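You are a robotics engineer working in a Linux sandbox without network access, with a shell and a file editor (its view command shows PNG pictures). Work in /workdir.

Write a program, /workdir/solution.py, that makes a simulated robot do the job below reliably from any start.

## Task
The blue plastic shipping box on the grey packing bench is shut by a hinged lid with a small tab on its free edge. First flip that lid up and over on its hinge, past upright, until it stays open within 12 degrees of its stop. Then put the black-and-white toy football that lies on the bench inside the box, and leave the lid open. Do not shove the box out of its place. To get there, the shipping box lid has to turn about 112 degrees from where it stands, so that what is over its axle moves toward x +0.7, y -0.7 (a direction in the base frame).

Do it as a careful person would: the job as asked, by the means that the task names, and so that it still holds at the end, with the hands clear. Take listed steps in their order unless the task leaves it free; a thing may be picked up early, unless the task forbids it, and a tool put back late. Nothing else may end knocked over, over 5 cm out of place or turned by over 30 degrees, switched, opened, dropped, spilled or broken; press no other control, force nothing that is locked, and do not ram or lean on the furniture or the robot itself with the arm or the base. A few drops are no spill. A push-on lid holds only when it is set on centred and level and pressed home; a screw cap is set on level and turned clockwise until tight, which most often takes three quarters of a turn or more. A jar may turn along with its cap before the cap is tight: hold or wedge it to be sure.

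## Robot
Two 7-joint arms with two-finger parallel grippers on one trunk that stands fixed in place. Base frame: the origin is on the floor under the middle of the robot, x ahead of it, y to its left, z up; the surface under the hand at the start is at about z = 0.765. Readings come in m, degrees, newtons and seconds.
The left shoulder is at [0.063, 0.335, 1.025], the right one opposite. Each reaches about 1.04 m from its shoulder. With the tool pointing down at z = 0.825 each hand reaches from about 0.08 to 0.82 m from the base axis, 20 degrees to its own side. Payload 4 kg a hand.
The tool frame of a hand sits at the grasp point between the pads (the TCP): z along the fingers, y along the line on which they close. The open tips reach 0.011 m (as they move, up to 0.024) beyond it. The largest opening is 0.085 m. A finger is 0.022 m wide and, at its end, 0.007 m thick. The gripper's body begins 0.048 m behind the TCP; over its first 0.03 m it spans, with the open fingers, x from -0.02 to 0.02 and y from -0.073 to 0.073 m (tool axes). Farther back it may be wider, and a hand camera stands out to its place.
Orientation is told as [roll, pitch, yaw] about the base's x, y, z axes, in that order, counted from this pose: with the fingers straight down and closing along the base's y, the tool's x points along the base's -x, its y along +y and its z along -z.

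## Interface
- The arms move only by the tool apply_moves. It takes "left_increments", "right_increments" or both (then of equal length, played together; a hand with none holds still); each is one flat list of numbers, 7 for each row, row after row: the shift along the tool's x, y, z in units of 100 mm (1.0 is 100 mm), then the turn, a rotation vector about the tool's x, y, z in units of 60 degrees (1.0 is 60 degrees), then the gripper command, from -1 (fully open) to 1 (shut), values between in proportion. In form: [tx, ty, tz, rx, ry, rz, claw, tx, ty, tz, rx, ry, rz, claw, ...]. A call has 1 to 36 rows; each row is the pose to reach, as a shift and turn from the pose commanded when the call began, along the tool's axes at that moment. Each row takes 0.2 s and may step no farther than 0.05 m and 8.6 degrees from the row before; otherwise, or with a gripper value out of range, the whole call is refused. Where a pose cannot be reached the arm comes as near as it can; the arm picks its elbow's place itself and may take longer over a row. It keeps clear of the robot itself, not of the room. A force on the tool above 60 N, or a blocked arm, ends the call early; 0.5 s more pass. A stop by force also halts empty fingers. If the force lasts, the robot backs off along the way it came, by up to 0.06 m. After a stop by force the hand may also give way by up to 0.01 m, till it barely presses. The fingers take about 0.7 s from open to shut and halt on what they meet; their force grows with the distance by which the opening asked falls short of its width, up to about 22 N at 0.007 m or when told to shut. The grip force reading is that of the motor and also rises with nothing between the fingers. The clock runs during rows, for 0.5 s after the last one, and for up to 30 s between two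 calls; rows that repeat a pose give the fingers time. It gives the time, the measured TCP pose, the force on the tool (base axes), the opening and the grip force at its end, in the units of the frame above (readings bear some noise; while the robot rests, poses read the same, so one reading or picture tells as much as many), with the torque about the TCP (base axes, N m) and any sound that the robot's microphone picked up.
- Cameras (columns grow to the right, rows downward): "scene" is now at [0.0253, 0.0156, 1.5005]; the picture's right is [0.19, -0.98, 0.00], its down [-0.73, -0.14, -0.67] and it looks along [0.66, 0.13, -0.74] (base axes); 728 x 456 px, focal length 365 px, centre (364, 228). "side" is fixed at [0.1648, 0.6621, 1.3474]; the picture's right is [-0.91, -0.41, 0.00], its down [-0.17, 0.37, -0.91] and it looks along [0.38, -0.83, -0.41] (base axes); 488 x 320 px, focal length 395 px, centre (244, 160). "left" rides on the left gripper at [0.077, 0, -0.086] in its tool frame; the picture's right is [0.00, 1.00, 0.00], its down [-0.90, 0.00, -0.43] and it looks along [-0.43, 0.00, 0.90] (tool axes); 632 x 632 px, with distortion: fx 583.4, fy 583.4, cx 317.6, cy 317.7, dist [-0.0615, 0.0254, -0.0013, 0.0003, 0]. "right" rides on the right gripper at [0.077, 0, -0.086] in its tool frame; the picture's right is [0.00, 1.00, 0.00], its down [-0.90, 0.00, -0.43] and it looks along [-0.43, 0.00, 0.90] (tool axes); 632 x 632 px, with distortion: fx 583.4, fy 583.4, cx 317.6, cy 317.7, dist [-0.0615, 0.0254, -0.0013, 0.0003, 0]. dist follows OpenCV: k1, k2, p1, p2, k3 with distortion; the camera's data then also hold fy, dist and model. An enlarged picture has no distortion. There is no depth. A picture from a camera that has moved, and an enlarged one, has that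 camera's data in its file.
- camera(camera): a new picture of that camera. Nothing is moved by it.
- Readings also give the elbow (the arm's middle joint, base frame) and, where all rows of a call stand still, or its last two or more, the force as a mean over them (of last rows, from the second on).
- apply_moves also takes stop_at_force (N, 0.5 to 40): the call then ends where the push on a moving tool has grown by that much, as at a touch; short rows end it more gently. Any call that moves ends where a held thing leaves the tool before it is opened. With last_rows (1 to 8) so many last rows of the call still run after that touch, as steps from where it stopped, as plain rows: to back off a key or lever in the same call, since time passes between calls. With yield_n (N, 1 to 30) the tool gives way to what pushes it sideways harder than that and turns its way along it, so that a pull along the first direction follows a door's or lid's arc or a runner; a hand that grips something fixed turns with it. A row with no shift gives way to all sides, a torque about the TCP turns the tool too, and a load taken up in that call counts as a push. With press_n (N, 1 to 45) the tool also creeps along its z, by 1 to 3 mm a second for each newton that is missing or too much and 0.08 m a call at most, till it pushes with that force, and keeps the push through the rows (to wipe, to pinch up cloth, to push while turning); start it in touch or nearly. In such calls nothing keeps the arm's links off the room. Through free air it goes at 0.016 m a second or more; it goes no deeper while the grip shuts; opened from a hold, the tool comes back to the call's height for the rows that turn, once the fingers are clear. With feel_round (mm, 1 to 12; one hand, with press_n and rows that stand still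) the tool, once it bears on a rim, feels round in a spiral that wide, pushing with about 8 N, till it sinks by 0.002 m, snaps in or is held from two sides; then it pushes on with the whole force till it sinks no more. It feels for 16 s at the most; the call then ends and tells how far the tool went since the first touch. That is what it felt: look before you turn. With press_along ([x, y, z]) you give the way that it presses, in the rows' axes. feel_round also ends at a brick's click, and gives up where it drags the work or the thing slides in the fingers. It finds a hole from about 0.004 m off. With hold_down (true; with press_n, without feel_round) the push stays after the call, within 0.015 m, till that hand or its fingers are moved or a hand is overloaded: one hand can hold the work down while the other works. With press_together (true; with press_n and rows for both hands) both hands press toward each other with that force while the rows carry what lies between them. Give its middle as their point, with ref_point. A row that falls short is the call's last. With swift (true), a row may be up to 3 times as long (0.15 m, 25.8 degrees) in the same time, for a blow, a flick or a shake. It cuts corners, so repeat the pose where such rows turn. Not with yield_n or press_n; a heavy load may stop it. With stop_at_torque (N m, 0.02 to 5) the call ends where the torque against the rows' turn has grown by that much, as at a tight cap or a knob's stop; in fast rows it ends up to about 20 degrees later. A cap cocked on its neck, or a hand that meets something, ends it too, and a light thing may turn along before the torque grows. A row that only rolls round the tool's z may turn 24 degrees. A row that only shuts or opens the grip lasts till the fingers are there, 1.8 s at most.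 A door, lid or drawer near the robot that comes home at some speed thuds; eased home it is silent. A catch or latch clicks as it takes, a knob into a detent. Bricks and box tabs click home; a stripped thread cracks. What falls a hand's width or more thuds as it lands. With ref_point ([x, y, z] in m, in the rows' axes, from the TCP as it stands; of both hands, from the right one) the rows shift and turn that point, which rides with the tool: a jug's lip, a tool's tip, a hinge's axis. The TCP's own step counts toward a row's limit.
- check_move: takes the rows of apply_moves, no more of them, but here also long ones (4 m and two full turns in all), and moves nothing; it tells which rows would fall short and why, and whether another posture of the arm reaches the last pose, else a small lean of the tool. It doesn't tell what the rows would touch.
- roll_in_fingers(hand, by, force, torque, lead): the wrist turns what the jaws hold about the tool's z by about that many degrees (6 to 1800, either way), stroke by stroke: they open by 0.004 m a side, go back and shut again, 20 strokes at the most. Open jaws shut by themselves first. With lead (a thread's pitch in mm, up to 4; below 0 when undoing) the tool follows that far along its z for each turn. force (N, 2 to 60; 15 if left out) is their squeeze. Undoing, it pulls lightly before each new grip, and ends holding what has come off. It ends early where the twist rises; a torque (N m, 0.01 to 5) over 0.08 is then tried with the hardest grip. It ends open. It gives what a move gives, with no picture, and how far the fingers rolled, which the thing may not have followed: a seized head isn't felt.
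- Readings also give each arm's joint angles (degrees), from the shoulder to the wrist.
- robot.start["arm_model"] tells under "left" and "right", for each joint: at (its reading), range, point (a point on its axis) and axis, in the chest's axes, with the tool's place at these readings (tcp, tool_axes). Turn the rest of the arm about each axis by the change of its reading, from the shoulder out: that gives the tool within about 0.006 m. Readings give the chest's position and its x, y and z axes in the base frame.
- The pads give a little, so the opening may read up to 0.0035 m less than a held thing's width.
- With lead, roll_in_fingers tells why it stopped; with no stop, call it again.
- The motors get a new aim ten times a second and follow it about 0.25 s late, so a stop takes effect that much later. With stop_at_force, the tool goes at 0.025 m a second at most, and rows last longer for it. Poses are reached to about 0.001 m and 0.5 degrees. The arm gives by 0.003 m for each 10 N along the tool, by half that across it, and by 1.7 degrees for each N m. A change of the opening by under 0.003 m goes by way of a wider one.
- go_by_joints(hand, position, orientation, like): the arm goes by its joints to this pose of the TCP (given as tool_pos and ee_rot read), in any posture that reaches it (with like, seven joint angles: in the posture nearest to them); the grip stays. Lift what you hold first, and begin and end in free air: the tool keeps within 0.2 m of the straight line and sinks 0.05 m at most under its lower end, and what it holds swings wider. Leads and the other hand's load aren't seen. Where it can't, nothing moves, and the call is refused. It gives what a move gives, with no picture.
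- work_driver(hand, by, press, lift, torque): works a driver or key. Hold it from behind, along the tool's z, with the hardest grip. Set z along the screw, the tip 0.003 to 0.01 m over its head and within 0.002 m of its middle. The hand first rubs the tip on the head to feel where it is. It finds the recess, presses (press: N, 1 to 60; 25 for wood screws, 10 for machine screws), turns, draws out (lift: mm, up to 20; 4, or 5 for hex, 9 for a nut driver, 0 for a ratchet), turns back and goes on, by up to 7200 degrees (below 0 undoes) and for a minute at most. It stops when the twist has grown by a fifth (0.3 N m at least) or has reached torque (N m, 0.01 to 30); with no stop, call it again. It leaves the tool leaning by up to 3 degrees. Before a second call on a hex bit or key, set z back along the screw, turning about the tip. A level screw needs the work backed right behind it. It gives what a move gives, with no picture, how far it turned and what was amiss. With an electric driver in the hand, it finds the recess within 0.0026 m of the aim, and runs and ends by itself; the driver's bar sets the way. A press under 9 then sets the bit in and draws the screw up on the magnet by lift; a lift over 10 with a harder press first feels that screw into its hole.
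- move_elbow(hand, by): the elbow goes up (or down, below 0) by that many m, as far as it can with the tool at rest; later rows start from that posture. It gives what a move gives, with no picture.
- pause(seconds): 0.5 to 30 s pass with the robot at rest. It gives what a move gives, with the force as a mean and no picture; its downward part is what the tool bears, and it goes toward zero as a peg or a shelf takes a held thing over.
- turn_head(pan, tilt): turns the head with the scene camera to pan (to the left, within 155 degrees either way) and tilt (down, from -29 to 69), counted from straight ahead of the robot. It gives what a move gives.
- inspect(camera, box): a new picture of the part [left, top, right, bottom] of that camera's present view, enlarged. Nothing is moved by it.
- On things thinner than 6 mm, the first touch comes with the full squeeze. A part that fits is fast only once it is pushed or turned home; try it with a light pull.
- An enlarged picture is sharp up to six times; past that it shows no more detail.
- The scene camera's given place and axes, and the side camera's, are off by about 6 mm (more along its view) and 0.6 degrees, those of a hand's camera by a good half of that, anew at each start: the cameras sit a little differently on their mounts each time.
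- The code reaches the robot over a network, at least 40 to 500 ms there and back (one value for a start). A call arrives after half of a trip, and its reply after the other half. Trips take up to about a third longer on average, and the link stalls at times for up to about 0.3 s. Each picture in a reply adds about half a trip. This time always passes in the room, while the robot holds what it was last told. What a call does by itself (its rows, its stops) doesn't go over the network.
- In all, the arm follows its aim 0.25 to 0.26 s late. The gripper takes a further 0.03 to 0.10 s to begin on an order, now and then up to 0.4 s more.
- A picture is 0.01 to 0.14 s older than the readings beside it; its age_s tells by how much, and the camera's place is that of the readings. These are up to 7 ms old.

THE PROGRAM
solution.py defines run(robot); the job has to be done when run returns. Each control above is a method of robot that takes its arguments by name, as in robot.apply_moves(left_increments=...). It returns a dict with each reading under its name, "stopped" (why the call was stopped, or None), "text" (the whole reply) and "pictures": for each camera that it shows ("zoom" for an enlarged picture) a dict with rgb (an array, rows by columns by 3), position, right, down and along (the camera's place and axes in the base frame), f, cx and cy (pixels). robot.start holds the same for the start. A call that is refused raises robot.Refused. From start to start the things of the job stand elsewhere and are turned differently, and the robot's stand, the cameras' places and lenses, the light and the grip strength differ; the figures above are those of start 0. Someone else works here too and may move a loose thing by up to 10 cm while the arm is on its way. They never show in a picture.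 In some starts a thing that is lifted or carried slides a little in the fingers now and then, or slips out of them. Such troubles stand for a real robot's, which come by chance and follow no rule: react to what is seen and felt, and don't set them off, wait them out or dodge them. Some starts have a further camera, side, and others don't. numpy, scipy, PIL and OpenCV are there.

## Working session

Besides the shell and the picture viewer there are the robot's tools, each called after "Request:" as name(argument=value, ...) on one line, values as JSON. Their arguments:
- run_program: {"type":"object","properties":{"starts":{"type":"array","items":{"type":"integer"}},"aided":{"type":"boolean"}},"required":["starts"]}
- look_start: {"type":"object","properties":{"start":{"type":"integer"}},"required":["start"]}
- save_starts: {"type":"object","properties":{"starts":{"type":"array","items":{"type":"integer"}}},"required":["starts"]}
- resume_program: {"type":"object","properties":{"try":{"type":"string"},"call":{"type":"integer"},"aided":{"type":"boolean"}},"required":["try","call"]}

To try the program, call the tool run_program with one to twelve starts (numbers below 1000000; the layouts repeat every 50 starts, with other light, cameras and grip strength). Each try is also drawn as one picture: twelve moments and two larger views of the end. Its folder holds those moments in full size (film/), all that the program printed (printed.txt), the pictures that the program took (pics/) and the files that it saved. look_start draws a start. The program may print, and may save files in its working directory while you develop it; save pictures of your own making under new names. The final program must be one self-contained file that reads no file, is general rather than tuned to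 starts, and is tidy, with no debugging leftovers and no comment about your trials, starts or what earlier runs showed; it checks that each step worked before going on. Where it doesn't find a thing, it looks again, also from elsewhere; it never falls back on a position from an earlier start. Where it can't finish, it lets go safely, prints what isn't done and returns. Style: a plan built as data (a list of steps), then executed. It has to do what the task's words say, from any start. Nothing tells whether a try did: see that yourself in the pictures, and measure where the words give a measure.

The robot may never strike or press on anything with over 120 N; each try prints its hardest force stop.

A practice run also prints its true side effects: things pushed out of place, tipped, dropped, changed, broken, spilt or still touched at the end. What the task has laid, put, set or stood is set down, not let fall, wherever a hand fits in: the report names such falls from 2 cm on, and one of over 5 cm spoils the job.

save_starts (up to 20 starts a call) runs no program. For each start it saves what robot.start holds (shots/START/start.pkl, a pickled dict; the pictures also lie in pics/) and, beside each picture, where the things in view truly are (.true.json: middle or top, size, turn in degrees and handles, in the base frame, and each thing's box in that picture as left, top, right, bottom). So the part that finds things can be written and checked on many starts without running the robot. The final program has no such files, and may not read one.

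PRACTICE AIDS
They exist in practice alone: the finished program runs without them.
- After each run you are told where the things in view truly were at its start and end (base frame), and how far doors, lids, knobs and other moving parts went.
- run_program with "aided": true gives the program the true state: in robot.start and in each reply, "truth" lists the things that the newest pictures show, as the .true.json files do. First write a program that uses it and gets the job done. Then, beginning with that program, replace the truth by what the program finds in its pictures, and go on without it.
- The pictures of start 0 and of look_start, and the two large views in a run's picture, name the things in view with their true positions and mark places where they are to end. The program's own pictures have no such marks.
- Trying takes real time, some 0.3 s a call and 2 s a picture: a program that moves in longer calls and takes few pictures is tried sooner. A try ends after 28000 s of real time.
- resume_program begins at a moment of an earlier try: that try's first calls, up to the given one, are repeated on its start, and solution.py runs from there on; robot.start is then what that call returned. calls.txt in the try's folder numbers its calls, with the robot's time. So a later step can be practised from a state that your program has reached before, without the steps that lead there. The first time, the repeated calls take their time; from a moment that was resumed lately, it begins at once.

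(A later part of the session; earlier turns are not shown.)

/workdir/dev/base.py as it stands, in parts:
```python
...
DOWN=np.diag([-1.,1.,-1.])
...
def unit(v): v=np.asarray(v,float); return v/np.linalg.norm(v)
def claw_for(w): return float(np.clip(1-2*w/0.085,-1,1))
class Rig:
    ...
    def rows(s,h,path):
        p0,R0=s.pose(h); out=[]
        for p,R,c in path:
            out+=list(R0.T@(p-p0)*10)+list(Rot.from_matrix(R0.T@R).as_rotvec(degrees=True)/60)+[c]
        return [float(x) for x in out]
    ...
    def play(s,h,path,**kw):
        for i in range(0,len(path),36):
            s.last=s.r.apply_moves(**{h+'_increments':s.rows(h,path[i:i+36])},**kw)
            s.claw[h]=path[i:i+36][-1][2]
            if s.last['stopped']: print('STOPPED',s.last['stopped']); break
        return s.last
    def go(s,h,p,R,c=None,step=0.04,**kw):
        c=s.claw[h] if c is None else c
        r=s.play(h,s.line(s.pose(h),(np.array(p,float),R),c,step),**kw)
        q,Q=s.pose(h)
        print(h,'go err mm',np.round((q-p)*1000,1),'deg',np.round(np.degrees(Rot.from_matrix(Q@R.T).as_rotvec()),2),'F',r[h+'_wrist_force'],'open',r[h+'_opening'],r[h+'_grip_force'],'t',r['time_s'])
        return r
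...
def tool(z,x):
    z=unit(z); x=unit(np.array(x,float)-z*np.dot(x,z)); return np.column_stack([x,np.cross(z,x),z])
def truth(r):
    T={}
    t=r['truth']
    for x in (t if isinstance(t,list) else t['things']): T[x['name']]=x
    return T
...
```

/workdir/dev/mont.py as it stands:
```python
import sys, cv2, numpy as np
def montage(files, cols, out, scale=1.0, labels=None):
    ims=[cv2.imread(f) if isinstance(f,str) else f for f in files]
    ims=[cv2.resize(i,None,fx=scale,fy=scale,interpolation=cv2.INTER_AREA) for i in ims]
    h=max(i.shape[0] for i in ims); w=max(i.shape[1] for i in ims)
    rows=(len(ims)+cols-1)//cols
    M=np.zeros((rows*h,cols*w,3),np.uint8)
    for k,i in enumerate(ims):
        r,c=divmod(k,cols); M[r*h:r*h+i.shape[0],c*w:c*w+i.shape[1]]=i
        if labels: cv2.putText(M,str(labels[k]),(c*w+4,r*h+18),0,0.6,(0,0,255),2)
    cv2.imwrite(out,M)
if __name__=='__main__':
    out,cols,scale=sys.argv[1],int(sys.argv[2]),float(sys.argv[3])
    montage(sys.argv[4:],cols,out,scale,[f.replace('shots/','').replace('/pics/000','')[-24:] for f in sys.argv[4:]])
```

View /workdir/dev/m1.png

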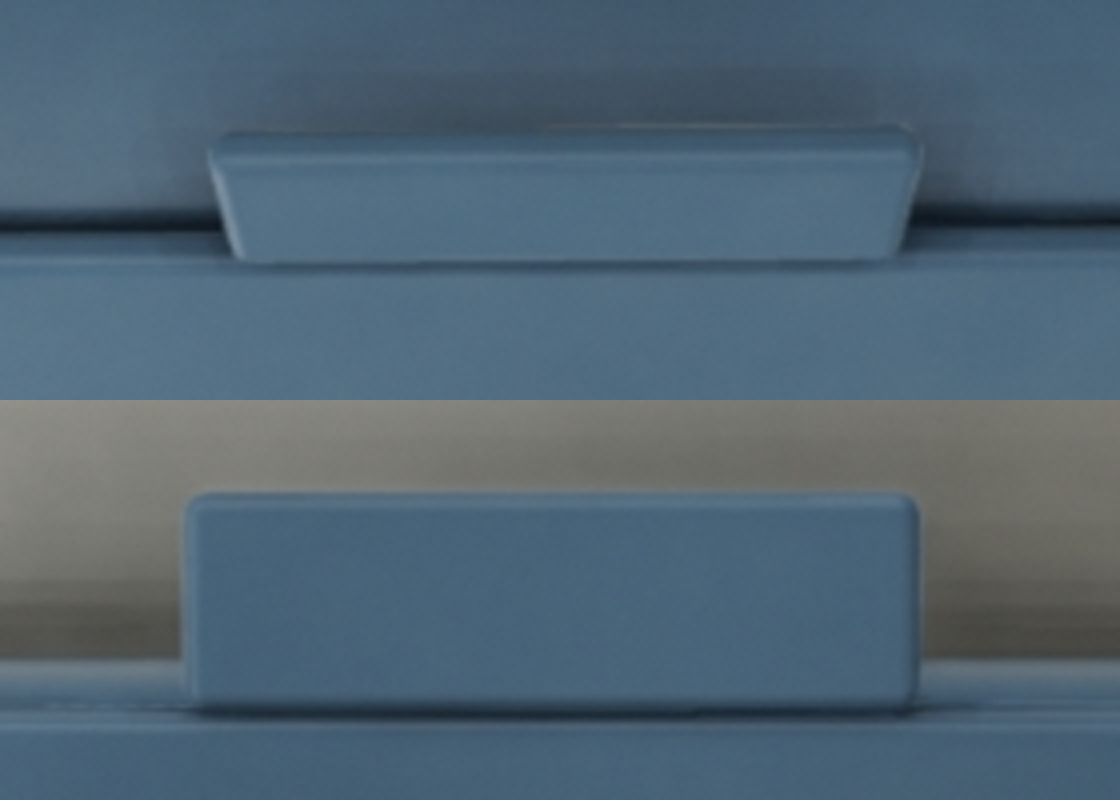

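```bash
cd /workdir; cat > dev/lay.py <<'E'
import pickle, json, glob, numpy as np, os
def layouts():
    out={}
    for s in sorted(int(x) for x in os.listdir('/workdir/shots')):
        T={}
        for f in glob.glob(f'/workdir/shots/{s}/pics/*.true.json'):
            for t in json.load(open(f))['things']: T[t['name']]=t
        c=np.array(T['shipping box']['centre']); l=T['shipping box lid']
        f=(np.array(l['handles'][0])-l['pivot'])*[1,1,0]; f/=np.linalg.norm(f)
        out[s]=dict(c=c,f=f,ball=np.array(T['toy football']['centre']))
    return out
E
cat > dev/reach.py <<'E'
import sys; sys.path.insert(0,'dev')
from lay import *
Z=np.array([0,0,1.])
SH={'L':np.array([0.063,0.335,1.025]),'R':np.array([0.063,-0.335,1.025])}
def ok(sh,P,back):
    W=P+0.3225*back; d=np.linalg.norm(W-sh)
    if d>0.725 or d<0.27: return False
    u=(W-sh)/d; x=(0.4208**2-0.3143**2+d*d)/(2*d); h=np.sqrt(0.4208**2-x*x)
    e1=Z-u*u[2]; e1/=np.linalg.norm(e1); e2=np.cross(u,e1)
    for s in np.radians([0,-20,20,-40,40,-60,60]):
        E=sh+u*x+h*(np.cos(s)*e1+np.sin(s)*e2)
        if np.degrees(np.arccos((W-E)@-back/0.3143))<112: return True
    return False
for s,L in layouts().items():
    f=L['f']; H=L['c']*[1,1,0]-0.079*f+0.852*Z
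    line=f'{s:2d} c={L["c"][:2]} dir={np.degrees(np.arctan2(f[1],f[0])):5.0f} '
    for h in 'LR':
        line+=' '+h+':'
        for th in [0,50,90,108]:
            P=H+0.167*(np.cos(np.radians(th))*f+np.sin(np.radians(th))*Z)
            ts=[t for t in range(-90,91,5) if ok(SH[h],P,np.sin(np.radians(t))*f+np.cos(np.radians(t))*Z)]
            line+=f'[{min(ts):3d},{max(ts):3d}]' if ts else '[  ---  ]'
    print(line)
E
python3 dev/reach.py
```

```text
 0 c=[0.546 0.057] dir=  136  L:[-40, 40][-20, 65][  0, 90][ 10, 90] R:[-90, 90][-90, 90][-10, 90][  0, 90]
 1 c=[0.468 0.189] dir=  -46  L:[-90, 35][-55, 30][-50, 45][-50, 55] R:[-65, 70][-15, 90][ 20, 90][ 25, 90]
 2 c=[0.635 0.09 ] dir=  -94  L:[-90, 20][-90, 15][-90, 45][-90, 90] R:[-15, 90][ 10, 90][ 30, 90][ 35, 90]
 3 c=[0.594 0.396] dir=  125  L:[-85, 90][-55, 90][-20, 90][-10, 90] R:[  ---  ][  ---  ][  ---  ][  ---  ]
 4 c=[ 0.809 -0.024] dir=   -4  L:[-90,-40][-90,-35][-90,-20][-90,-10] R:[-90,-40][-90,-35][-90,-20][-90,-10]
 5 c=[0.58  0.117] dir=  -68  L:[-90, 15][-90, 20][-90, 30][-90, 45] R:[-30, 90][  5, 90][ 30, 90][ 35, 90]
 6 c=[0.521 0.157] dir=  -86  L:[-90, 50][-90, 55][-90, 90][-90, 90] R:[-25, 90][  0, 90][ 20, 90][ 25, 90]
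 7 c=[0.503 0.082] dir= -142  L:[-90, 90][-90, 90][-30, 90][-20, 90] R:[-30, 50][-15, 75][ 10, 90][ 15, 90]
 8 c=[0.853 0.13 ] dir=  107  L:[ 35, 90][ 55, 90][ 80, 90][  ---  ] R:[  ---  ][  ---  ][  ---  ][  ---  ]
 9 c=[0.695 0.231] dir=  134  L:[-30, 90][-10, 90][ 15, 90][ 20, 90] R:[  ---  ][  ---  ][  ---  ][  ---  ]
10 c=[ 0.588 -0.026] dir=  168  L:[-30, 90][-10, 90][ 15, 90][ 20, 90] R:[-40, 90][-15, 90][  5, 90][ 15, 90]
11 c=[ 0.408 -0.094] dir=  178  L:[-60, 90][-30, 90][-10, 90][  0, 90] R:[-75, 90][-50, 60][-25, 85][-20, 90]
12 c=[0.659 0.14 ] dir=  -60  L:[-90,  0][-90,  5][-90, 15][-90, 25] R:[  ---  ][  ---  ][  ---  ][  ---  ]
13 c=[0.716 0.183] dir=  -81  L:[-90,  0][-90,-10][-90,  0][-90, 20] R:[  ---  ][  ---  ][  ---  ][  ---  ]
14 c=[0.724 0.094] dir=  174  L:[-15, 90][  5, 90][ 25, 90][ 30, 90] R:[  5, 90][ 25, 90][ 45, 90][ 55, 90]
15 c=[0.594 0.037] dir=  -94  L:[-90, 15][-90, 15][-90, 35][-90, 75] R:[-35, 90][-10, 90][ 15, 90][ 20, 90]
16 c=[0.663 0.062] dir=  162  L:[-25, 90][ -5, 90][ 15, 90][ 25, 90] R:[-10, 90][ 10, 90][ 30, 90][ 40, 90]
17 c=[0.641 0.164] dir=   53  L:[-90, 25][-90, 25][-90, 55][-90, 90] R:[-90,-30][-90,-25][-90,-10][-90,  0]
18 c=[0.543 0.418] dir=  -58  L:[-90, 55][-90, 65][-90, 90][-90, 90] R:[  ---  ][  ---  ][  ---  ][  ---  ]
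19 c=[0.643 0.107] dir=  -60  L:[-90,  0][-90,  5][-90, 15][-90, 25] R:[  ---  ][  ---  ][  ---  ][  ---  ]
20 c=[0.652 0.074] dir=   29  L:[-90,  0][-90,  0][-90, 15][-90, 25] R:[-90,-20][-90,-15][-90,  0][-85, 10]
21 c=[0.747 0.24 ] dir=  -24  L:[-90,-15][-90,-10][-90,  5][-90, 15] R:[  ---  ][  ---  ][  ---  ][  ---  ]
22 c=[0.458 0.039] dir=  133  L:[-50, 30][-30, 50][-10, 75][ -5, 90] R:[-90, 90][-90, 90][-90, 90][-85, 90]
23 c=[0.573 0.176] dir= -137  L:[-80, 90][-50, 90][-20, 90][-10, 90] R:[-10, 90][  5, 90][ 25, 90][ 35, 90]
24 c=[ 0.606 -0.069] dir=  169  L:[-20, 90][  0, 90][ 20, 90][ 30, 90] R:[-40, 90][-15, 90][  5, 90][ 15, 90]
25 c=[0.575 0.067] dir= -109  L:[-90, 55][-90, 80][-90, 90][-90, 90] R:[-30, 90][ -5, 90][ 15, 90][ 25, 90]
26 c=[0.522 0.344] dir= -110  L:[-90, 90][-90, 90][-45, 90][-35, 90] R:[  5, 90][ 25, 90][ 45, 90][ 55, 90]
27 c=[ 0.638 -0.077] dir=  -44  L:[-90,-20][-90,-15][-90,  0][-80, 10] R:[-90, 10][-90, 10][-90, 30][-90, 65]
28 c=[0.502 0.305] dir=   49  L:[-90, 45][-90, 50][-90, 90][-90, 90] R:[-90,-30][-90,-25][-90,-10][-90,  0]
29 c=[0.647 0.32 ] dir=  -49  L:[-90, 10][-90, 15][-90, 25][-90, 40] R:[  ---  ][  ---  ][  ---  ][  ---  ]
```

```bash
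cd /workdir; cat > solution.py <<'E'
import sys; sys.path.insert(0,'/workdir/dev')
exec(open('/workdir/dev/base.py').read())
Z=np.array([0,0,1.])
def run(robot):
    g=Rig(robot)
    T=truth(robot.start); b=T['shipping box']; l=T['shipping box lid']
    c=np.array(b['centre']); H=np.array(l['pivot']); f=unit((np.array(l['handles'][0])-H)*[1,1,0]); a=np.cross(Z,f)
    r=g.go('right',[0.4,-0.4,1.1],DOWN)
    def pose(th,t,rad=0.168,lift=0):
        th,t=np.radians([th,t]); back=np.sin(t)*f+np.cos(t)*Z; out=np.cos(t)*f-np.sin(t)*Z
        P=H+rad*(np.cos(th)*f+np.sin(th)*Z)+0.001*(np.cos(th)*Z-np.sin(th)*f)
        return P+back*(0.0192-0.005+lift)+out*0.005, tool(-back,out)
    t=25
    g.go('left',*pose(0,t,lift=0.06))
    g.go('left',*pose(0,t),step=0.01); 
    g.go('left',*pose(0,t))
    for w in [0.066,0.057]:
        p,R=pose(0,t); r=g.play('left',[(p,R,claw_for(w))]*3); print(w,r['left_opening'],r['left_grip_force'],r['left_wrist_force'])
    robot.camera(camera='left')
    for th0 in range(0,108,12):
        r=g.play('left',[(*pose(th,t),g.claw['left']) for th in np.linspace(th0,th0+12,5)[1:]])
        T=truth(robot.camera(camera='side'))
        print(th0+12,r['left_opening'],r['left_grip_force'],r['left_wrist_force'],r['left_moment'],T['shipping box lid']['now'],T['shipping box']['centre'],T['shipping box']['yaw'],T['shipping box']['tilt'],np.round(1000*(g.pose('left')[0]-pose(th0+12,t)[0]),1))
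    robot.camera(camera='left')
    p,R=pose(108,t); r=g.play('left',[(p,R,-1)]*4); print(r['text'])
    g.go('left',*pose(108,t,lift=0.08))
    robot.camera(camera='left');robot.camera(camera='scene')
E
```

```text
(no output)
```

Request:
run_program(starts=[10], aided=true)

```text
start 10: the program ran to its end; ended at 25 s after 30 calls; force stops 0; side effects: none; picture: runs/004_start10/film.png
truly, at the start (base frame, m): shipping box lid middle [0.585, -0.025, 0.853], turned to -0.0 degrees (shut 0.0, open 112.0); toy football middle [0.757, -0.16, 0.792], turned 147.0 degrees; shipping box middle [0.588, -0.026, 0.807], turned -101.0 degrees
truly, at the end (base frame, m): shipping box lid middle [0.599, 0.053, 0.853], turned to -0.0 degrees (shut 0.0, open 112.0); toy football middle [0.757, -0.16, 0.792], turned 147.0 degrees; shipping box middle [0.602, 0.053, 0.807], turned -101.0 degrees; start button middle [0.84, -0.288, 0.829], slid to -0.0 (shut 0.0, open 0.005); stop button middle [0.84, -0.35, 0.829], slid to -0.0 (shut 0.0, open 0.005); main switch middle [0.92, -0.296, 0.832], turned to 90.0 degrees (shut 0.0, open 90.0)
truly, parts that move: shipping box lid turns from 0 (shut) to 112 (open) degrees: -0 at the start, -0 to -0 on the way, -0 at the end; start button slides from 0 (shut) to 5 (open) mm: -0 at the start, -0 to -0 on the way, -0 at the end; stop button slides from 0 (shut) to 5 (open) mm: -0 at the start, -0 to -0 on the way, -0 at the end; main switch turns from 0 (shut) to 90 (open) degrees: 90 at the start, 90 to 90 on the way, 90 at the end; jog button slides from 0 (shut) to 5 (open) mm: -0 at the start, -0 to -0 on the way, -0 at the end; lane selector turns from -60 (shut) to 60 (open) degrees: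 -60 at the start, -60 to -60 on the way, -60 at the end
right go err mm [-0.4  0.3  0. ] deg [0.3 0.  0. ] F [-0.2, -0.5, 0.0] open 0.085 0.0 t 1.6
left go err mm [ 1.6 -0.  -0.4] deg [-0.05  0.21  0.14] F [0.4, 0.2, -0.2] open 0.0853 0.0 t 3.4
left go err mm [-1.8 -0.8  0.1] deg [ 0.14 -0.23 -0.33] F [0.9, 0.0, -0.6] open 0.0853 0.0 t 5.3
left go err mm [0.4 0.4 0.4] deg [ 0.07 -0.12  0.23] F [-0.5, -0.5, -0.1] open 0.0853 0.0 t 6.1
0.066 0.0665 0.0 [0.2, -0.9, 0.4]
0.057 0.0573 0.1 [-0.1, 0.2, 0.4]
12 0.0573 0.1 [-0.4, 0.9, 0.2] [-0.01, 0.01, -0.02] -0.0 [0.602, 0.053, 0.807] -101.0 0 [-0.  -0.1  0.4]
24 0.0573 0.0 [0.2, -0.9, -0.4] [0.01, 0.0, 0.0] -0.0 [0.602, 0.053, 0.807] -101.0 0 [-0.   0.3  0.2]
36 0.0573 0.2 [-0.1, 1.1, -0.3] [0.03, -0.03, -0.02] -0.0 [0.602, 0.053, 0.807] -101.0 0 [ 0.7  0.4 -0.6]
48 0.0573 0.1 [0.8, 0.1, -0.1] [0.01, 0.0, -0.03] -0.0 [0.602, 0.053, 0.807] -101.0 0 [-0.4 -0.2  0.1]
60 0.0573 0.1 [0.1, -0.2, -0.7] [0.02, -0.04, -0.04] -0.0 [0.602, 0.053, 0.807] -101.0 0 [ 0.4  0.4 -0.8]
72 0.0573 0.1 [-0.6, 1.0, -0.3] [0.0, 0.01, 0.02] -0.0 [0.602, 0.053, 0.807] -101.0 0 [-0.5  0.6  0.5]
84 0.0573 0.1 [-0.1, 0.4, 0.0] [-0.01, 0.02, 0.02] -0.0 [0.602, 0.053, 0.807] -101.0 0 [ 0.3 -0.9 -0.2]
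96 0.0573 0.1 [0.2, -0.2, 0.6] [0.0, -0.02, -0.04] -0.0 [0.602, 0.053, 0.807] -101.0 0 [-0.5  0.1  0.6]
108 0.0573 0.1 [0.8, -0.4, 0.4] [-0.04, 0.02, -0.01] -0.0 [0.602, 0.053, 0.807] -101.0 0 [0.2 0.2 0.8]
time_s: 23.6
left_tool_pos: [0.7065, -0.0506, 1.0216]
left_ee_rot: [0.4, -25.2, -11.8]
left_wrist_force: [0.6, 0.8, -0.5]
left_mean force: [0.22, -0.25, 0.15]
left_moment: [-0.03, 0.0, -0.01]
left_opening: 0.0851
left_grip_force: 0.1
left_joint angles: [27.0, 49.9, -22.9, 42.0, 31.0, 69.1, 147.1]
left_elbow: [0.349, 0.1905, 1.2976]
right_tool_pos: [0.3996, -0.3999, 1.0998]
right_ee_rot: [0.0, 0.0, 0.0]
right_wrist_force: [0.0, 0.2, -0.2]
right_mean force: [-0.01, -0.1, 0.42]
right_moment: [-0.02, 0.02, 0.02]
right_opening: 0.085
right_grip_force: 0.0
right_joint angles: [-72.3, 27.1, -92.0, 90.2, 27.1, 90.8, 160.4]
right_elbow: [0.1026, -0.5092, 1.401]
left joints allow a turn about the tool's z of: [30.0, -350.0]
chest position: [-0.0001, 0.0002, 1.0248]
chest axes: [[1.0, 0.0, 0.0], [0.0, 1.0, 0.0], [0.0, 0.0, 1.0]]
head pan, tilt: [-22.6, 39.3]
left go err mm [-0.2  0.1 -1. ] deg [-0.11 -0.08 -0.06] F [0.8, -0.4, -0.1] open 0.0851 0.1 t 24.7
```

```bash
cd /workdir; ls runs/004_start10/pics/*.png; python3 dev/mont.py dev/m1.png 3 0.7 $(ls runs/004_start10/pics/*left.png | tail -3)
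```

```text
runs/004_start10/pics/000_left.png
runs/004_start10/pics/000_right.png
runs/004_start10/pics/000_scene.png
runs/004_start10/pics/000_side.png
runs/004_start10/pics/008_left.png
runs/004_start10/pics/010_side.png
runs/004_start10/pics/013_side.png
runs/004_start10/pics/015_side.png
runs/004_start10/pics/017_side.png
runs/004_start10/pics/019_side.png
runs/004_start10/pics/022_side.png
runs/004_start10/pics/024_side.png
runs/004_start10/pics/026_side.png
runs/004_start10/pics/028_side.png
runs/004_start10/pics/029_left.png
runs/004_start10/pics/033_left.png
runs/004_start10/pics/034_scene.png
```

View /workdir/dev/m1.png

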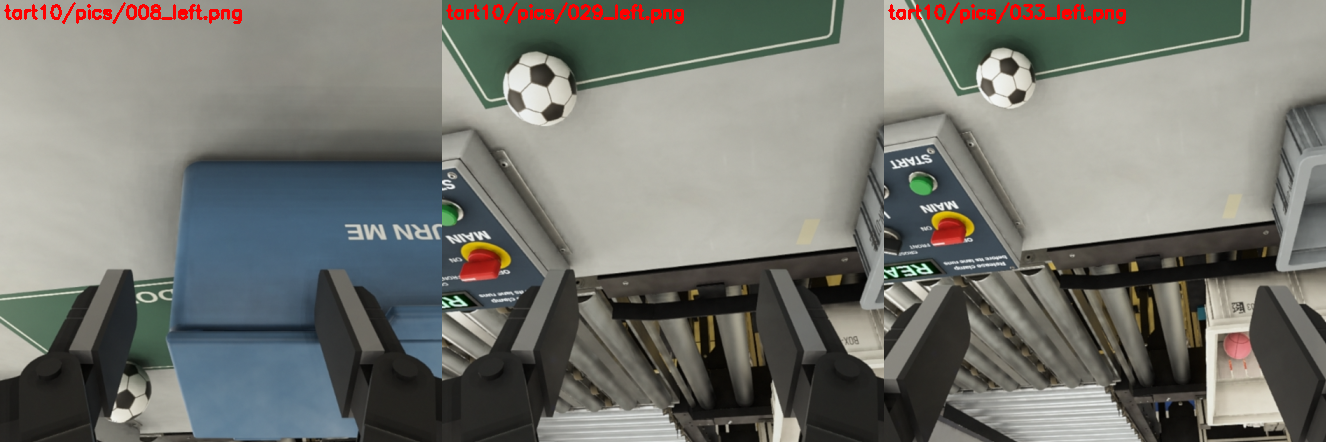

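```bash
cd /workdir; cat > solution.py <<'E'
import sys; sys.path.insert(0,'/workdir/dev')
exec(open('/workdir/dev/base.py').read())
Z=np.array([0,0,1.])
def run(robot):
    g=Rig(robot)
    def frame(r):
        T=truth(r); l=T['shipping box lid']
        H=np.array(l['pivot']); f=unit((np.array(l['handles'][0])-H)*[1,1,0]); print('H',H,f); return H,f
    H,f=frame(robot.start)
    r=g.go('right',[0.4,-0.4,1.1],DOWN)
    def pose(th,t,rad=0.168,lift=0):
        th,t=np.radians([th,t]); back=np.sin(t)*f+np.cos(t)*Z; out=np.cos(t)*f-np.sin(t)*Z
        P=H+rad*(np.cos(th)*f+np.sin(th)*Z)+0.001*(np.cos(th)*Z-np.sin(th)*f)
        return P+back*(0.0192-0.005+lift)+out*0.005, tool(-back,out)
    t=25
    for lift in [0.06,0.04,0.02]:
        g.go('left',*pose(0,t,lift=lift))
        H,f=frame(robot.camera(camera='left'))
    g.go('left',*pose(0,t),step=0.01); 
    g.go('left',*pose(0,t))
    for w in [0.066,0.057]:
        p,R=pose(0,t); r=g.play('left',[(p,R,claw_for(w))]*3); print(w,r['left_opening'],r['left_grip_force'],r['left_wrist_force'])
    robot.camera(camera='left')
    for th0 in range(0,108,12):
        r=g.play('left',[(*pose(th,t),g.claw['left']) for th in np.linspace(th0,th0+12,5)[1:]])
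        T=truth(robot.camera(camera='side'))
        print(th0+12,r['left_opening'],r['left_grip_force'],r['left_wrist_force'],r['left_moment'],T['shipping box lid']['now'],T['shipping box']['centre'],T['shipping box']['yaw'],T['shipping box']['tilt'],np.round(1000*(g.pose('left')[0]-pose(th0+12,t)[0]),1))
    robot.camera(camera='left')
    p,R=pose(108,t); r=g.play('left',[(p,R,-1)]*4); print(r['text'][:200], r['text'][-200:])
    g.go('left',*pose(108,t,lift=0.08))
    robot.camera(camera='left');robot.camera(camera='scene')
E
```

```text
(no output)
```

Request:
run_program(starts=[10], aided=true)

```text
start 10: the program ran to its end; ended at 26 s after 35 calls; force stops 0; side effects: none; picture: runs/005_start10/film.png
truly, at the start (base frame, m): shipping box lid middle [0.585, -0.025, 0.853], turned to -0.0 degrees (shut 0.0, open 112.0); toy football middle [0.757, -0.16, 0.792], turned 147.0 degrees; shipping box middle [0.588, -0.026, 0.807], turned -101.0 degrees
truly, at the end (base frame, m): shipping box lid middle [0.709, -0.051, 0.932], turned to 100.7 degrees (shut 0.0, open 112.0); toy football middle [0.757, -0.16, 0.792], turned 147.0 degrees; shipping box middle [0.615, -0.032, 0.807], turned -101.0 degrees; start button middle [0.84, -0.288, 0.829], slid to -0.0 (shut 0.0, open 0.005); stop button middle [0.84, -0.35, 0.829], slid to -0.0 (shut 0.0, open 0.005); main switch middle [0.92, -0.296, 0.832], turned to 90.0 degrees (shut 0.0, open 90.0)
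truly, parts that move: shipping box lid turns from 0 (shut) to 112 (open) degrees: -0 at the start, -0 to 100.7 on the way, 100.7 at the end; start button slides from 0 (shut) to 5 (open) mm: -0 at the start, -0 to -0 on the way, -0 at the end; stop button slides from 0 (shut) to 5 (open) mm: -0 at the start, -0 to -0 on the way, -0 at the end; main switch turns from 0 (shut) to 90 (open) degrees: 90 at the start, 90 to 90 on the way, 90 at the end; jog button slides from 0 (shut) to 5 (open) mm: -0 at the start, -0 to -0 on the way, -0 at the end; lane selector turns from -60 (shut) to 60 (open) degrees: -60 at the start, -60 to -60 on the way, -60 at the end
H [ 0.665 -0.042  0.852] [-0.9796334   0.20079442  0.        ]
right go err mm [-0.4  0.3  0. ] deg [0.3 0.  0. ] F [-0.2, -0.5, 0.0] open 0.085 0.0 t 1.6
left go err mm [ 1.6 -0.  -0.4] deg [-0.05  0.21  0.14] F [0.4, 0.2, -0.2] open 0.0853 0.0 t 3.4
H [ 0.665 -0.042  0.852] [-0.9796334   0.20079442  0.        ]
left go err mm [-1.4 -1.3 -0.4] deg [-0.16  0.13 -0.  ] F [1.1, 0.4, -0.5] open 0.0853 0.0 t 4.2
H [ 0.665 -0.042  0.852] [-0.9796334   0.20079442  0.        ]
left go err mm [0.7 1.3 1. ] deg [ 0.27 -0.05  0.01] F [-1.1, -0.9, -0.4] open 0.0853 0.1 t 5.1
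H [ 0.665 -0.042  0.852] [-0.9796334   0.20079442  0.        ]
left go err mm [-0.8 -0.2 -0.5] deg [ 0.36 -0.07  0.05] F [0.9, -0.2, 0.5] open 0.0853 0.0 t 6.6
left go err mm [0.8 0.3 1.1] deg [-0.35 -0.34  0.06] F [-0.5, 0.0, -0.6] open 0.0853 0.1 t 7.3
0.066 0.0662 0.0 [0.3, -0.4, 0.7]
0.057 0.0599 12.2 [-0.1, -0.9, 0.5]
12 0.0599 12.1 [0.4, 0.1, -0.4] [-0.13, 0.03, -0.03] 12.2 [0.59, -0.025, 0.807] -101.0 0 [ 0.6  0.5 -0.6]
24 0.0599 11.5 [0.0, -0.4, -0.4] [-0.03, 0.0, 0.01] 24.6 [0.588, -0.026, 0.807] -101.0 0 [-0.6 -0.3  0.2]
36 0.0599 12.1 [-0.3, 1.0, 0.8] [0.05, 0.02, 0.04] 37.0 [0.588, -0.025, 0.807] -101.0 0 [-0.   0.5  0.3]
48 0.0599 11.6 [0.1, 0.8, 0.0] [0.04, 0.08, 0.04] 49.3 [0.588, -0.026, 0.807] -101.0 0 [ 0.2 -0.   0.2]
60 0.0599 11.8 [-0.6, -0.4, -0.9] [0.0, 0.06, -0.04] 61.5 [0.588, -0.026, 0.807] -101.0 0 [ 0.3 -0.2 -0.5]
72 0.0599 11.1 [0.5, -0.1, -2.3] [0.09, 0.05, -0.05] 74.9 [0.586, -0.026, 0.808] -101.0 1 [0.  0.1 1.2]
84 0.0599 10.7 [0.8, 0.4, -1.4] [-0.06, 0.06, 0.01] 86.8 [0.586, -0.026, 0.808] -101.0 1 [-0.6  0.3 -0.3]
96 0.0599 11.1 [0.2, 0.6, -2.2] [-0.05, 0.08, -0.05] 93.3 [0.602, -0.029, 0.808] -101.0 0 [-0.5  0.5 -0.4]
108 0.0599 11.1 [1.2, 1.4, 2.5] [-0.06, 0.01, -0.01] 100.7 [0.615, -0.032, 0.807] -101.0 0 [1.2 0.2 3. ]
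time_s: 24.8
left_tool_pos: [0.7064, -0.0514, 1.0194]
left_ee_rot: [-0.3, -24.6, -11.5]
left_wrist_force: [0.7, -0.3, 0.7]
left_mean force: [0.07, 0.1, -0.31]
left_moment: [-0.02, 0.02, 0.02]
left_ope ]
left joints allow a turn about the tool's z of: [30.0, -350.0]
chest position: [-0.0001, 0.0002, 1.0248]
chest axes: [[1.0, 0.0, 0.0], [0.0, 1.0, 0.0], [0.0, 0.0, 1.0]]
head pan, tilt: [-22.6, 39.3]
left go err mm [-1.6  0.1  0.6] deg [ 0.14 -0.23 -0.03] F [0.4, 0.6, 0.1] open 0.0856 0.2 t 25.9
```

```bash
cd /workdir; cat >> dev/base.py <<'E'
class Rig2(Rig):
    def __init__(s,robot):
        super().__init__(robot); s.cmd={h:Rig.pose(s,h) for h in ('left','right')}
    def meas(s,h): return Rig.pose(s,h)
    def pose(s,h): return s.cmd[h]
    def play(s,h,path,**kw):
        for i in range(0,len(path),36):
            part=path[i:i+36]
            s.last=s.r.apply_moves(**{h+'_increments':s.rows(h,part)},**kw)
            s.claw[h]=part[-1][2]; s.cmd[h]=part[-1][:2]
            if s.last['stopped'] or np.linalg.norm(s.meas(h)[0]-part[-1][0])>0.006:
                print('STOPPED/short',s.last['stopped'],s.last['text'][:300]); s.cmd[h]=s.meas(h); break
        return s.last
    def go(s,h,p,R,c=None,step=0.04,**kw):
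        c=s.claw[h] if c is None else c
        r=s.play(h,s.line(s.pose(h),(np.array(p,float),R),c,step),**kw)
        q,Q=s.meas(h)
        print(h,'go err mm',np.round((q-p)*1000,1),'deg',np.round(np.degrees(Rot.from_matrix(Q@R.T).as_rotvec()),2),'t',r['time_s'])
        return r
def variant(V):
    import os
    p='/workdir/dev/counter'
    n=int(open(p).read()) if os.path.exists(p) else 0
    try: open(p,'w').write(str(n+1))
    except Exception as e: print(e)
    print('VARIANT',V[n%len(V)]); return V[n%len(V)]
E
echo 0 > dev/counter; chmod 666 dev/counter
cat > solution.py <<'E'
import sys; sys.path.insert(0,'/workdir/dev')
exec(open('/workdir/dev/base.py').read())
Z=np.array([0,0,1.])
def run(robot):
    g=Rig2(robot)
    w,sp,end=variant([(0.0587,0,108),(0.0587,0.003,108),(0.0587,0,72),(0.058,0.004,108)])
    def frame(r):
        T=truth(r); l=T['shipping box lid']
        H=np.array(l['pivot']); f=unit((np.array(l['handles'][0])-H)*[1,1,0]); return H,f
    H,f=frame(robot.start)
    r=g.go('right',[0.4,-0.4,1.1],DOWN)
    def pose(th,t,rad=0.168,lift=0):
        rad-=sp*np.clip((th-40)/65,0,1)
        th,t=np.radians([th,t]); back=np.sin(t)*f+np.cos(t)*Z; out=np.cos(t)*f-np.sin(t)*Z
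        P=H+rad*(np.cos(th)*f+np.sin(th)*Z)+0.001*(np.cos(th)*Z-np.sin(th)*f)
        return P+back*(0.0192-0.005+lift)+out*0.005, tool(-back,out)
    t=25
    for lift in [0.06,0.02]:
        g.go('left',*pose(0,t,lift=lift))
        H,f=frame(robot.camera(camera='left'))
    g.go('left',*pose(0,t),step=0.01); 
    for w in [0.066,w]:
        p,R=pose(0,t); r=g.play('left',[(p,R,claw_for(w))]*3); print(w,r['left_opening'],r['left_grip_force'],r['left_wrist_force'])
    for th0 in range(0,end,12):
        g.play('left',[(*pose(th,t),g.claw['left']) for th in np.linspace(th0,th0+12,5)[1:]])
        r=robot.pause(seconds=2)
        T=truth(r)
        F=np.array(r['left_mean force'] if 'left_mean force' in r else r['left_wrist_force'])
        print(th0+12,r['left_opening'],r['left_grip_force'],np.round([F@f,F[2]],2),T['shipping box lid']['now'],T['shipping box']['centre'],T['shipping box']['yaw'],T['shipping box']['tilt'],np.round(1000*(g.meas('left')[0]-pose(th0+12,t)[0]),1))
    p,R=pose(end,t); r=g.play('left',[(p,R,-1)]*4); print(truth(r)['shipping box lid']['now'])
    g.go('left',*pose(end,t,lift=0.08))
    print(truth(robot.pause(seconds=3))['shipping box lid']['now'])
E
```

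```text
(no output)
```

Request:
run_program(starts=[24,24,24,24], aided=true)

```text
start 24: the program ran to its end; ended at 53 s after 29 calls; force stops 0; side effects: none; picture: runs/006_start24/film.png
truly, at the start (base frame, m): shipping box lid middle [0.603, -0.069, 0.853], turned to -0.0 degrees (shut 0.0, open 112.0); toy football middle [0.558, -0.355, 0.792], turned -160.0 degrees; shipping box middle [0.606, -0.069, 0.807], turned -101.0 degrees
truly, at the end (base frame, m): shipping box lid middle [0.719, -0.091, 0.931], turned to 105.1 degrees (shut 0.0, open 112.0); toy football middle [0.558, -0.355, 0.792], turned -160.0 degrees; shipping box middle [0.619, -0.072, 0.807], turned -101.0 degrees; start button middle [0.84, -0.288, 0.829], slid to -0.0 (shut 0.0, open 0.005); stop button middle [0.84, -0.35, 0.829], slid to -0.0 (shut 0.0, open 0.005); main switch middle [0.92, -0.296, 0.832], turned to 90.0 degrees (shut 0.0, open 90.0); jog button middle [0.84, -0.412, 0.829], slid to -0.0 (shut 0.0, open 0.005)
truly, parts that move: shipping box lid turns from 0 (shut) to 112 (open) degrees: -0 at the start, -0 to 105.2 on the way, 105.1 at the end; start button slides from 0 (shut) to 5 (open) mm: -0 at the start, -0 to -0 on the way, -0 at the end; stop button slides from 0 (shut) to 5 (open) mm: -0 at the start, -0 to -0 on the way, -0 at the end; main switch turns from 0 (shut) to 90 (open) degrees: 90 at the start, 90 to 90 on the way, 90 at the end; jog button slides from 0 (shut) to 5 (open) mm: -0 at the start, -0 to -0 on the way, -0 at the end; lane selector turns from -60 (shut) to 60 (open) degrees: -60 at the start, -60 to -60 on the way, -60 at the end; reset button slides from 0 (shut) to 5 (open) mm: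 -0 at the start, -0 to -0 on the way, -0 at the end
VARIANT (0.0587, 0, 108)
right go err mm [ 0.2 -0.7 -1.1] deg [ 0.1 -0.  -0.1] t 1.6
left go err mm [-0.3 -0.  -1.1] deg [0.04 0.2  0.03] t 3.6
left go err mm [-0.7 -0.4 -0.3] deg [-0.07  0.12 -0.11] t 4.8
left go err mm [-0.   0.1 -0.3] deg [ 0.02  0.1  -0.07] t 6.0
0.066 0.0665 0.0 [-0.4, -0.1, -0.4]
0.0587 0.0601 1.3 [0.0, -0.4, -0.5]
12 0.0601 2.0 [-0.62 -0.56] 12.5 [0.606, -0.069, 0.807] -101.0 0 [ 0.5 -0.   0.4]
24 0.0601 2.4 [ 0.88 -0.03] 24.4 [0.606, -0.069, 0.807] -101.0 0 [-0.7  0.2 -0.3]
36 0.0601 2.2 [-0.47 -0.58] 37.0 [0.605, -0.069, 0.807] -101.0 0 [-0.8  0.1  0.3]
48 0.0601 2.0 [-0.45 -0.71] 49.4 [0.605, -0.069, 0.807] -101.0 0 [ 0.3 -0.6  0. ]
60 0.0601 2.3 [ 0.1  -0.23] 62.0 [0.604, -0.068, 0.807] -101.0 0 [-0.4  0.2 -0.2]
72 0.0601 2.5 [-0.31 -1.84] 74.6 [0.603, -0.068, 0.808] -100.0 0 [ 0.2  0.5 -0.7]
84 0.0601 3.2 [-0.23 -1.81] 87.4 [0.602, -0.069, 0.808] -101.0 1 [-0.5  0.1 -0.4]
96 0.0601 2.6 [ 0.1  -1.92] 97.3 [0.608, -0.07, 0.808] -101.0 0 [-1.1  0.2 -0.1]
108 0.0601 3.2 [-0.54  2.08] 105.1 [0.619, -0.072, 0.807] -101.0 0 [-0.2 -0.6  1.4]
105.1
left go err mm [-1.7  0.4  0.1] deg [-0.09  0.02 -0.11] t 49.2
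105.1
```

Request:
run_program(starts=[74,124,174], aided=true)

```text
start 74: the program ran to its end; ended at 42 s after 23 calls; force stops 0; side effects: none; picture: runs/007_start74/film.png
truly, at the start (base frame, m): shipping box lid middle [0.603, -0.069, 0.853], turned to -0.0 degrees (shut 0.0, open 112.0); toy football middle [0.558, -0.355, 0.792], turned -160.0 degrees; shipping box middle [0.606, -0.069, 0.807], turned -101.0 degrees
truly, at the end (base frame, m): shipping box lid middle [0.664, -0.14, 0.931], turned to 73.5 degrees (shut 0.0, open 112.0); toy football middle [0.558, -0.355, 0.792], turned -160.0 degrees; shipping box middle [0.609, -0.128, 0.807], turned -102.0 degrees; start button middle [0.84, -0.288, 0.829], slid to -0.0 (shut 0.0, open 0.005); stop button middle [0.84, -0.35, 0.829], slid to -0.0 (shut 0.0, open 0.005)
truly, parts that move: shipping box lid turns from 0 (shut) to 112 (open) degrees: -0 at the start, -0 to 73.5 on the way, 73.5 at the end; start button slides from 0 (shut) to 5 (open) mm: -0 at the start, -0 to -0 on the way, -0 at the end; stop button slides from 0 (shut) to 5 (open) mm: -0 at the start, -0 to -0 on the way, -0 at the end; jog button slides from 0 (shut) to 5 (open) mm: -0 at the start, -0 to -0 on the way, -0 at the end; main switch turns from 0 (shut) to 90 (open) degrees: 90 at the start, 90 to 90 on the way, 90 at the end; lane selector turns from -60 (shut) to 60 (open) degrees: -60 at the start, -60 to -60 on the way, -60 at the end; reset button slides from 0 (shut) to 5 (open) mm: -0 at the start, -0 to -0 on the way, -0 at the end
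VARIANT (0.0587, 0, 72)
right go err mm [-0.3  1.1 -0.4] deg [0.2 0.  0. ] t 3.1
left go err mm [-0.3 -1.1  1.1] deg [ 0.07 -0.12  0.28] t 5.0
left go err mm [-0.4  0.1  1.3] deg [-0.02 -0.1   0.13] t 6.2
left go err mm [-0.5 -1.6  0.2] deg [ 0.09 -0.02  0.12] t 8.4
0.066 0.0663 0.2 [0.2, 0.0, -0.3]
0.0587 0.0601 2.5 [0.8, -0.2, 0.6]
12 0.0601 7.0 [ 0.35 -0.1 ] 11.8 [0.611, -0.131, 0.807] -102.0 0 [-0.2 -0.6  0. ]
24 0.0601 6.9 [ 0.12 -0.35] 24.0 [0.611, -0.131, 0.807] -102.0 0 [-0.6 -0.  -0.2]
36 0.0601 7.3 [ 0.19 -0.22] 36.6 [0.611, -0.129, 0.807] -102.0 0 [0.1 1.  0.7]
48 0.0601 7.1 [0.56 0.34] 49.0 [0.61, -0.13, 0.807] -102.0 0 [-0.3  0.3  0.5]
60 0.0601 6.7 [0.25 0.05] 61.9 [0.609, -0.128, 0.807] -102.0 0 [1.  1.  0.8]
72 0.0601 6.8 [-0.36 -1.71] 73.5 [0.609, -0.128, 0.807] -102.0 0 [-0.5  0.5 -0.7]
73.5
left go err mm [-0.8  0.2 -0.1] deg [-0.11 -0.08 -0.07] t 38.5
73.5

start 124: the program ran to its end; ended at 54 s after 29 calls; force stops 0; side effects: none; picture: runs/007_start124/film.png
truly, at the start (base frame, m): shipping box lid middle [0.603, -0.069, 0.853], turned to -0.0 degrees (shut 0.0, open 112.0); toy football middle [0.558, -0.355, 0.792], turned -160.0 degrees; shipping box middle [0.606, -0.069, 0.807], turned -101.0 degrees
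truly, at the end (base frame, m): shipping box lid middle [0.685, -0.136, 0.93], turned to 105.9 degrees (shut 0.0, open 112.0); toy football middle [0.558, -0.355, 0.792], turned -160.0 degrees; shipping box middle [0.584, -0.117, 0.807], turned -101.0 degrees; start button middle [0.84, -0.288, 0.829], slid to -0.0 (shut 0.0, open 0.005); stop button middle [0.84, -0.35, 0.829], slid to -0.0 (shut 0.0, open 0.005); main switch middle [0.92, -0.296, 0.832], turned to 90.0 degrees (shut 0.0, open 90.0); jog button middle [0.84, -0.412, 0.829], slid to -0.0 (shut 0.0, open 0.005); lane selector middle [0.92, -0.39, 0.832], turned to -60.0 degrees (shut -60.0, open 60.0)
truly, parts that move: shipping box lid turns from 0 (shut) to 112 (open) degrees: -0 at the start, -0 to 105.9 on the way, 105.9 at the end; start button slides from 0 (shut) to 5 (open) mm: -0 at the start, -0 to -0 on the way, -0 at the end; stop button slides from 0 (shut) to 5 (open) mm: -0 at the start, -0 to -0 on the way, -0 at the end; main switch turns from 0 (shut) to 90 (open) degrees: 90 at the start, 90 to 90 on the way, 90 at the end; jog button slides from 0 (shut) to 5 (open) mm: -0 at the start, -0 to -0 on the way, -0 at the end; lane selector turns from -60 (shut) to 60 (open) degrees: -60 at the start, -60 to -60 on the way, -60 at the end; reset button slides from 0 (shut) to 5 (open) mm: -0 at the start, -0 to -0 on the way, -0 at the end
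VARIANT (0.0587, 0.003, 108)
right go err mm [ 0.3  0.9 -0.4] deg [ 0.2  0.1 -0. ] t 1.4
left go err mm [-0.2 -0.1 -0.1] deg [0.   0.   0.03] t 3.8
left go err mm [ 0.6 -0.   0.1] deg [-0.11 -0.08 -0.01] t 5.0
left go err mm [-0.1 -0.7 -0.2] deg [-0.02 -0.1   0.03] t 7.0
0.066 0.0664 0.1 [0.5, -0.4, 0.2]
0.0587 0.0604 1.3 [-0.1, 1.1, 0.9]
12 0.0604 5.2 [ 0.02 -0.29] 12.2 [0.574, -0.115, 0.807] -101.0 0 [-0.1 -0.   0.4]
24 0.0604 5.1 [-0.01 -0.2 ] 24.3 [0.574, -0.116, 0.807] -101.0 0 [-0.  -0.3  0.4]
36 0.0604 5.4 [0.56 0.04] 36.6 [0.574, -0.115, 0.807] -101.0 0 [0.4 0.1 0.2]
48 0.0604 5.6 [0.49 0.55] 48.8 [0.574, -0.114, 0.807] -101.0 0 [-0.3  0.4  0.1]
60 0.0604 4.9 [ 0.15 -0.06] 61.0 [0.574, -0.116, 0.807] -101.0 0 [ 0.1 -0.2  0.1]
72 0.0604 5.4 [ 0.09 -0.03] 73.2 [0.574, -0.116, 0.807] -100.0 0 [0.2 0.  0.1]
84 0.0604 5.0 [0.13 2.25] 85.0 [0.574, -0.116, 0.807] -100.0 0 [ 0.1 -0.6 -0.3]
96 0.0604 5.4 [ 0.06 -2.23] 97.2 [0.576, -0.116, 0.808] -101.0 0 [ 0.4 -0.1 -0.5]
108 0.0604 5.0 [-0.99  2.45] 105.8 [0.584, -0.117, 0.807] -101.0 0 [0.4 0.1 2.1]
105.9
left go err mm [-0.2 -0.6 -0.1] deg [-0.02 -0.1  -0.07] t 50.5
105.9

start 174: the program ran to its end; ended at 54 s after 29 calls; force stops 0; side effects: none; picture: runs/007_start174/film.png
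truly, at the start (base frame, m): shipping box lid middle [0.603, -0.069, 0.853], turned to -0.0 degrees (shut 0.0, open 112.0); toy football middle [0.558, -0.355, 0.792], turned -160.0 degrees; shipping box middle [0.606, -0.069, 0.807], turned -101.0 degrees
truly, at the end (base frame, m): shipping box lid middle [0.714, -0.09, 0.929], turned to 108.1 degrees (shut 0.0, open 112.0); toy football middle [0.558, -0.355, 0.792], turned -160.0 degrees; shipping box middle [0.61, -0.07, 0.807], turned -101.0 degrees; start button middle [0.84, -0.288, 0.829], slid to -0.0 (shut 0.0, open 0.005); stop button middle [0.84, -0.35, 0.829], slid to -0.0 (shut 0.0, open 0.005); main switch middle [0.92, -0.296, 0.832], turned to 90.0 degrees (shut 0.0, open 90.0); jog button middle [0.84, -0.412, 0.829], slid to -0.0 (shut 0.0, open 0.005)
truly, parts that move: shipping box lid turns from 0 (shut) to 112 (open) degrees: -0 at the start, -0 to 108.1 on the way, 108.1 at the end; start button slides from 0 (shut) to 5 (open) mm: -0 at the start, -0 to -0 on the way, -0 at the end; stop button slides from 0 (shut) to 5 (open) mm: -0 at the start, -0 to -0 on the way, -0 at the end; main switch turns from 0 (shut) to 90 (open) degrees: 90 at the start, 90 to 90 on the way, 90 at the end; jog button slides from 0 (shut) to 5 (open) mm: -0 at the start, -0 to -0 on the way, -0 at the end; lane selector turns from -60 (shut) to 60 (open) degrees: -60 at the start, -60 to -60 on the way, -60 at the end; reset button slides from 0 (shut) to 5 (open) mm: -0 at the start, -0 to -0 on the way, -0 at the end
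VARIANT (0.058, 0.004, 108)
right go err mm [ 0.1  0.1 -0.4] deg [ 0.2  0.1 -0. ] t 1.5
left go err mm [ 0.7  0.3 -0.4] deg [ 0.09 -0.02 -0.12] t 3.6
left go err mm [ 0.3 -0.2  0.3] deg [ 0.    0.   -0.07] t 5.0
left go err mm [ 0.5 -0.6  0.5] deg [-0.02 -0.1  -0.07] t 6.5
0.066 0.0665 0.0 [0.0, 0.9, 1.2]
0.058 0.06 6.2 [-0.9, 0.3, 0.4]
12 0.06 5.4 [ 0.32 -0.14] 12.1 [0.606, -0.069, 0.807] -101.0 0 [-0.1  0.5  0.2]
24 0.06 6.5 [ 0.33 -0.37] 24.5 [0.606, -0.068, 0.807] -101.0 0 [-0.   0.8 -0. ]
36 0.06 6.2 [0.72 0.19] 36.7 [0.606, -0.069, 0.807] -101.0 0 [ 0.9 -0.2 -0. ]
48 0.06 6.1 [ 0.2  -0.17] 49.0 [0.606, -0.069, 0.807] -101.0 0 [ 0.5 -0.  -0.4]
60 0.06 6.4 [-0.45 -1.35] 61.0 [0.606, -0.068, 0.807] -101.0 0 [-0.3  0.9 -0.6]
72 0.06 6.3 [0.2  0.48] 73.5 [0.606, -0.069, 0.807] -101.0 0 [-0.1 -0.2 -0.3]
84 0.06 5.7 [ 0.07 -0.07] 85.2 [0.606, -0.069, 0.807] -101.0 0 [-1.   0.6 -0.5]
96 0.06 6.0 [-0.03 -0.47] 97.2 [0.607, -0.07, 0.807] -101.0 0 [ 0.3  0.  -0.6]
108 0.06 6.2 [-0.15  0.58] 108.1 [0.61, -0.07, 0.807] -101.0 0 [ 0.1 -0.1  0.5]
108.1
left go err mm [-0.1  0.3  0.3] deg [-0.2  -0.06 -0.15] t 50.3
108.1
```

```bash
cd /workdir; cat > solution.py <<'E'
import sys; sys.path.insert(0,'/workdir/dev')
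exec(open('/workdir/dev/base.py').read())
Z=np.array([0,0,1.])
def run(robot):
    g=Rig2(robot); sp=0.004; w=0.058
    def frame(r):
        T=truth(r); l=T['shipping box lid']
        H=np.array(l['pivot']); f=unit((np.array(l['handles'][0])-H)*[1,1,0]); return H,f
    H,f=frame(robot.start)
    r=g.go('right',[0.4,-0.4,1.1],DOWN)
    def pose(th,t,rad=0.168,lift=0):
        rad-=sp*np.clip((th-40)/65,0,1)
        th,t=np.radians([th,t]); back=np.sin(t)*f+np.cos(t)*Z; out=np.cos(t)*f-np.sin(t)*Z
        P=H+rad*(np.cos(th)*f+np.sin(th)*Z)+0.001*(np.cos(th)*Z-np.sin(th)*f)
        return P+back*(0.0192-0.005+lift)+out*0.005, tool(-back,out)
    t=20
    for lift in [0.06,0.02]:
        g.go('left',*pose(0,t,lift=lift))
        H,f=frame(robot.camera(camera='left'))
    now=0
    for end in [10,22,34,46,58]:
        g.go('left',*pose(now,t),step=0.01); 
        for ww in [0.066,w]:
            p,R=pose(now,t); r=g.play('left',[(p,R,claw_for(ww))]*3)
        r=g.play('left',[(*pose(th,t),g.claw['left']) for th in np.arange(now,end+1,3)[1:]])
        a=truth(r)['shipping box lid']['now']
        p,R=g.pose('left'); r=g.play('left',[(p,R,-1)]*4); b=truth(r)['shipping box lid']['now']
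        now=truth(robot.pause(seconds=10))['shipping box lid']['now']
        print('END',end,a,b,now)
E
```

```text
(no output)
```

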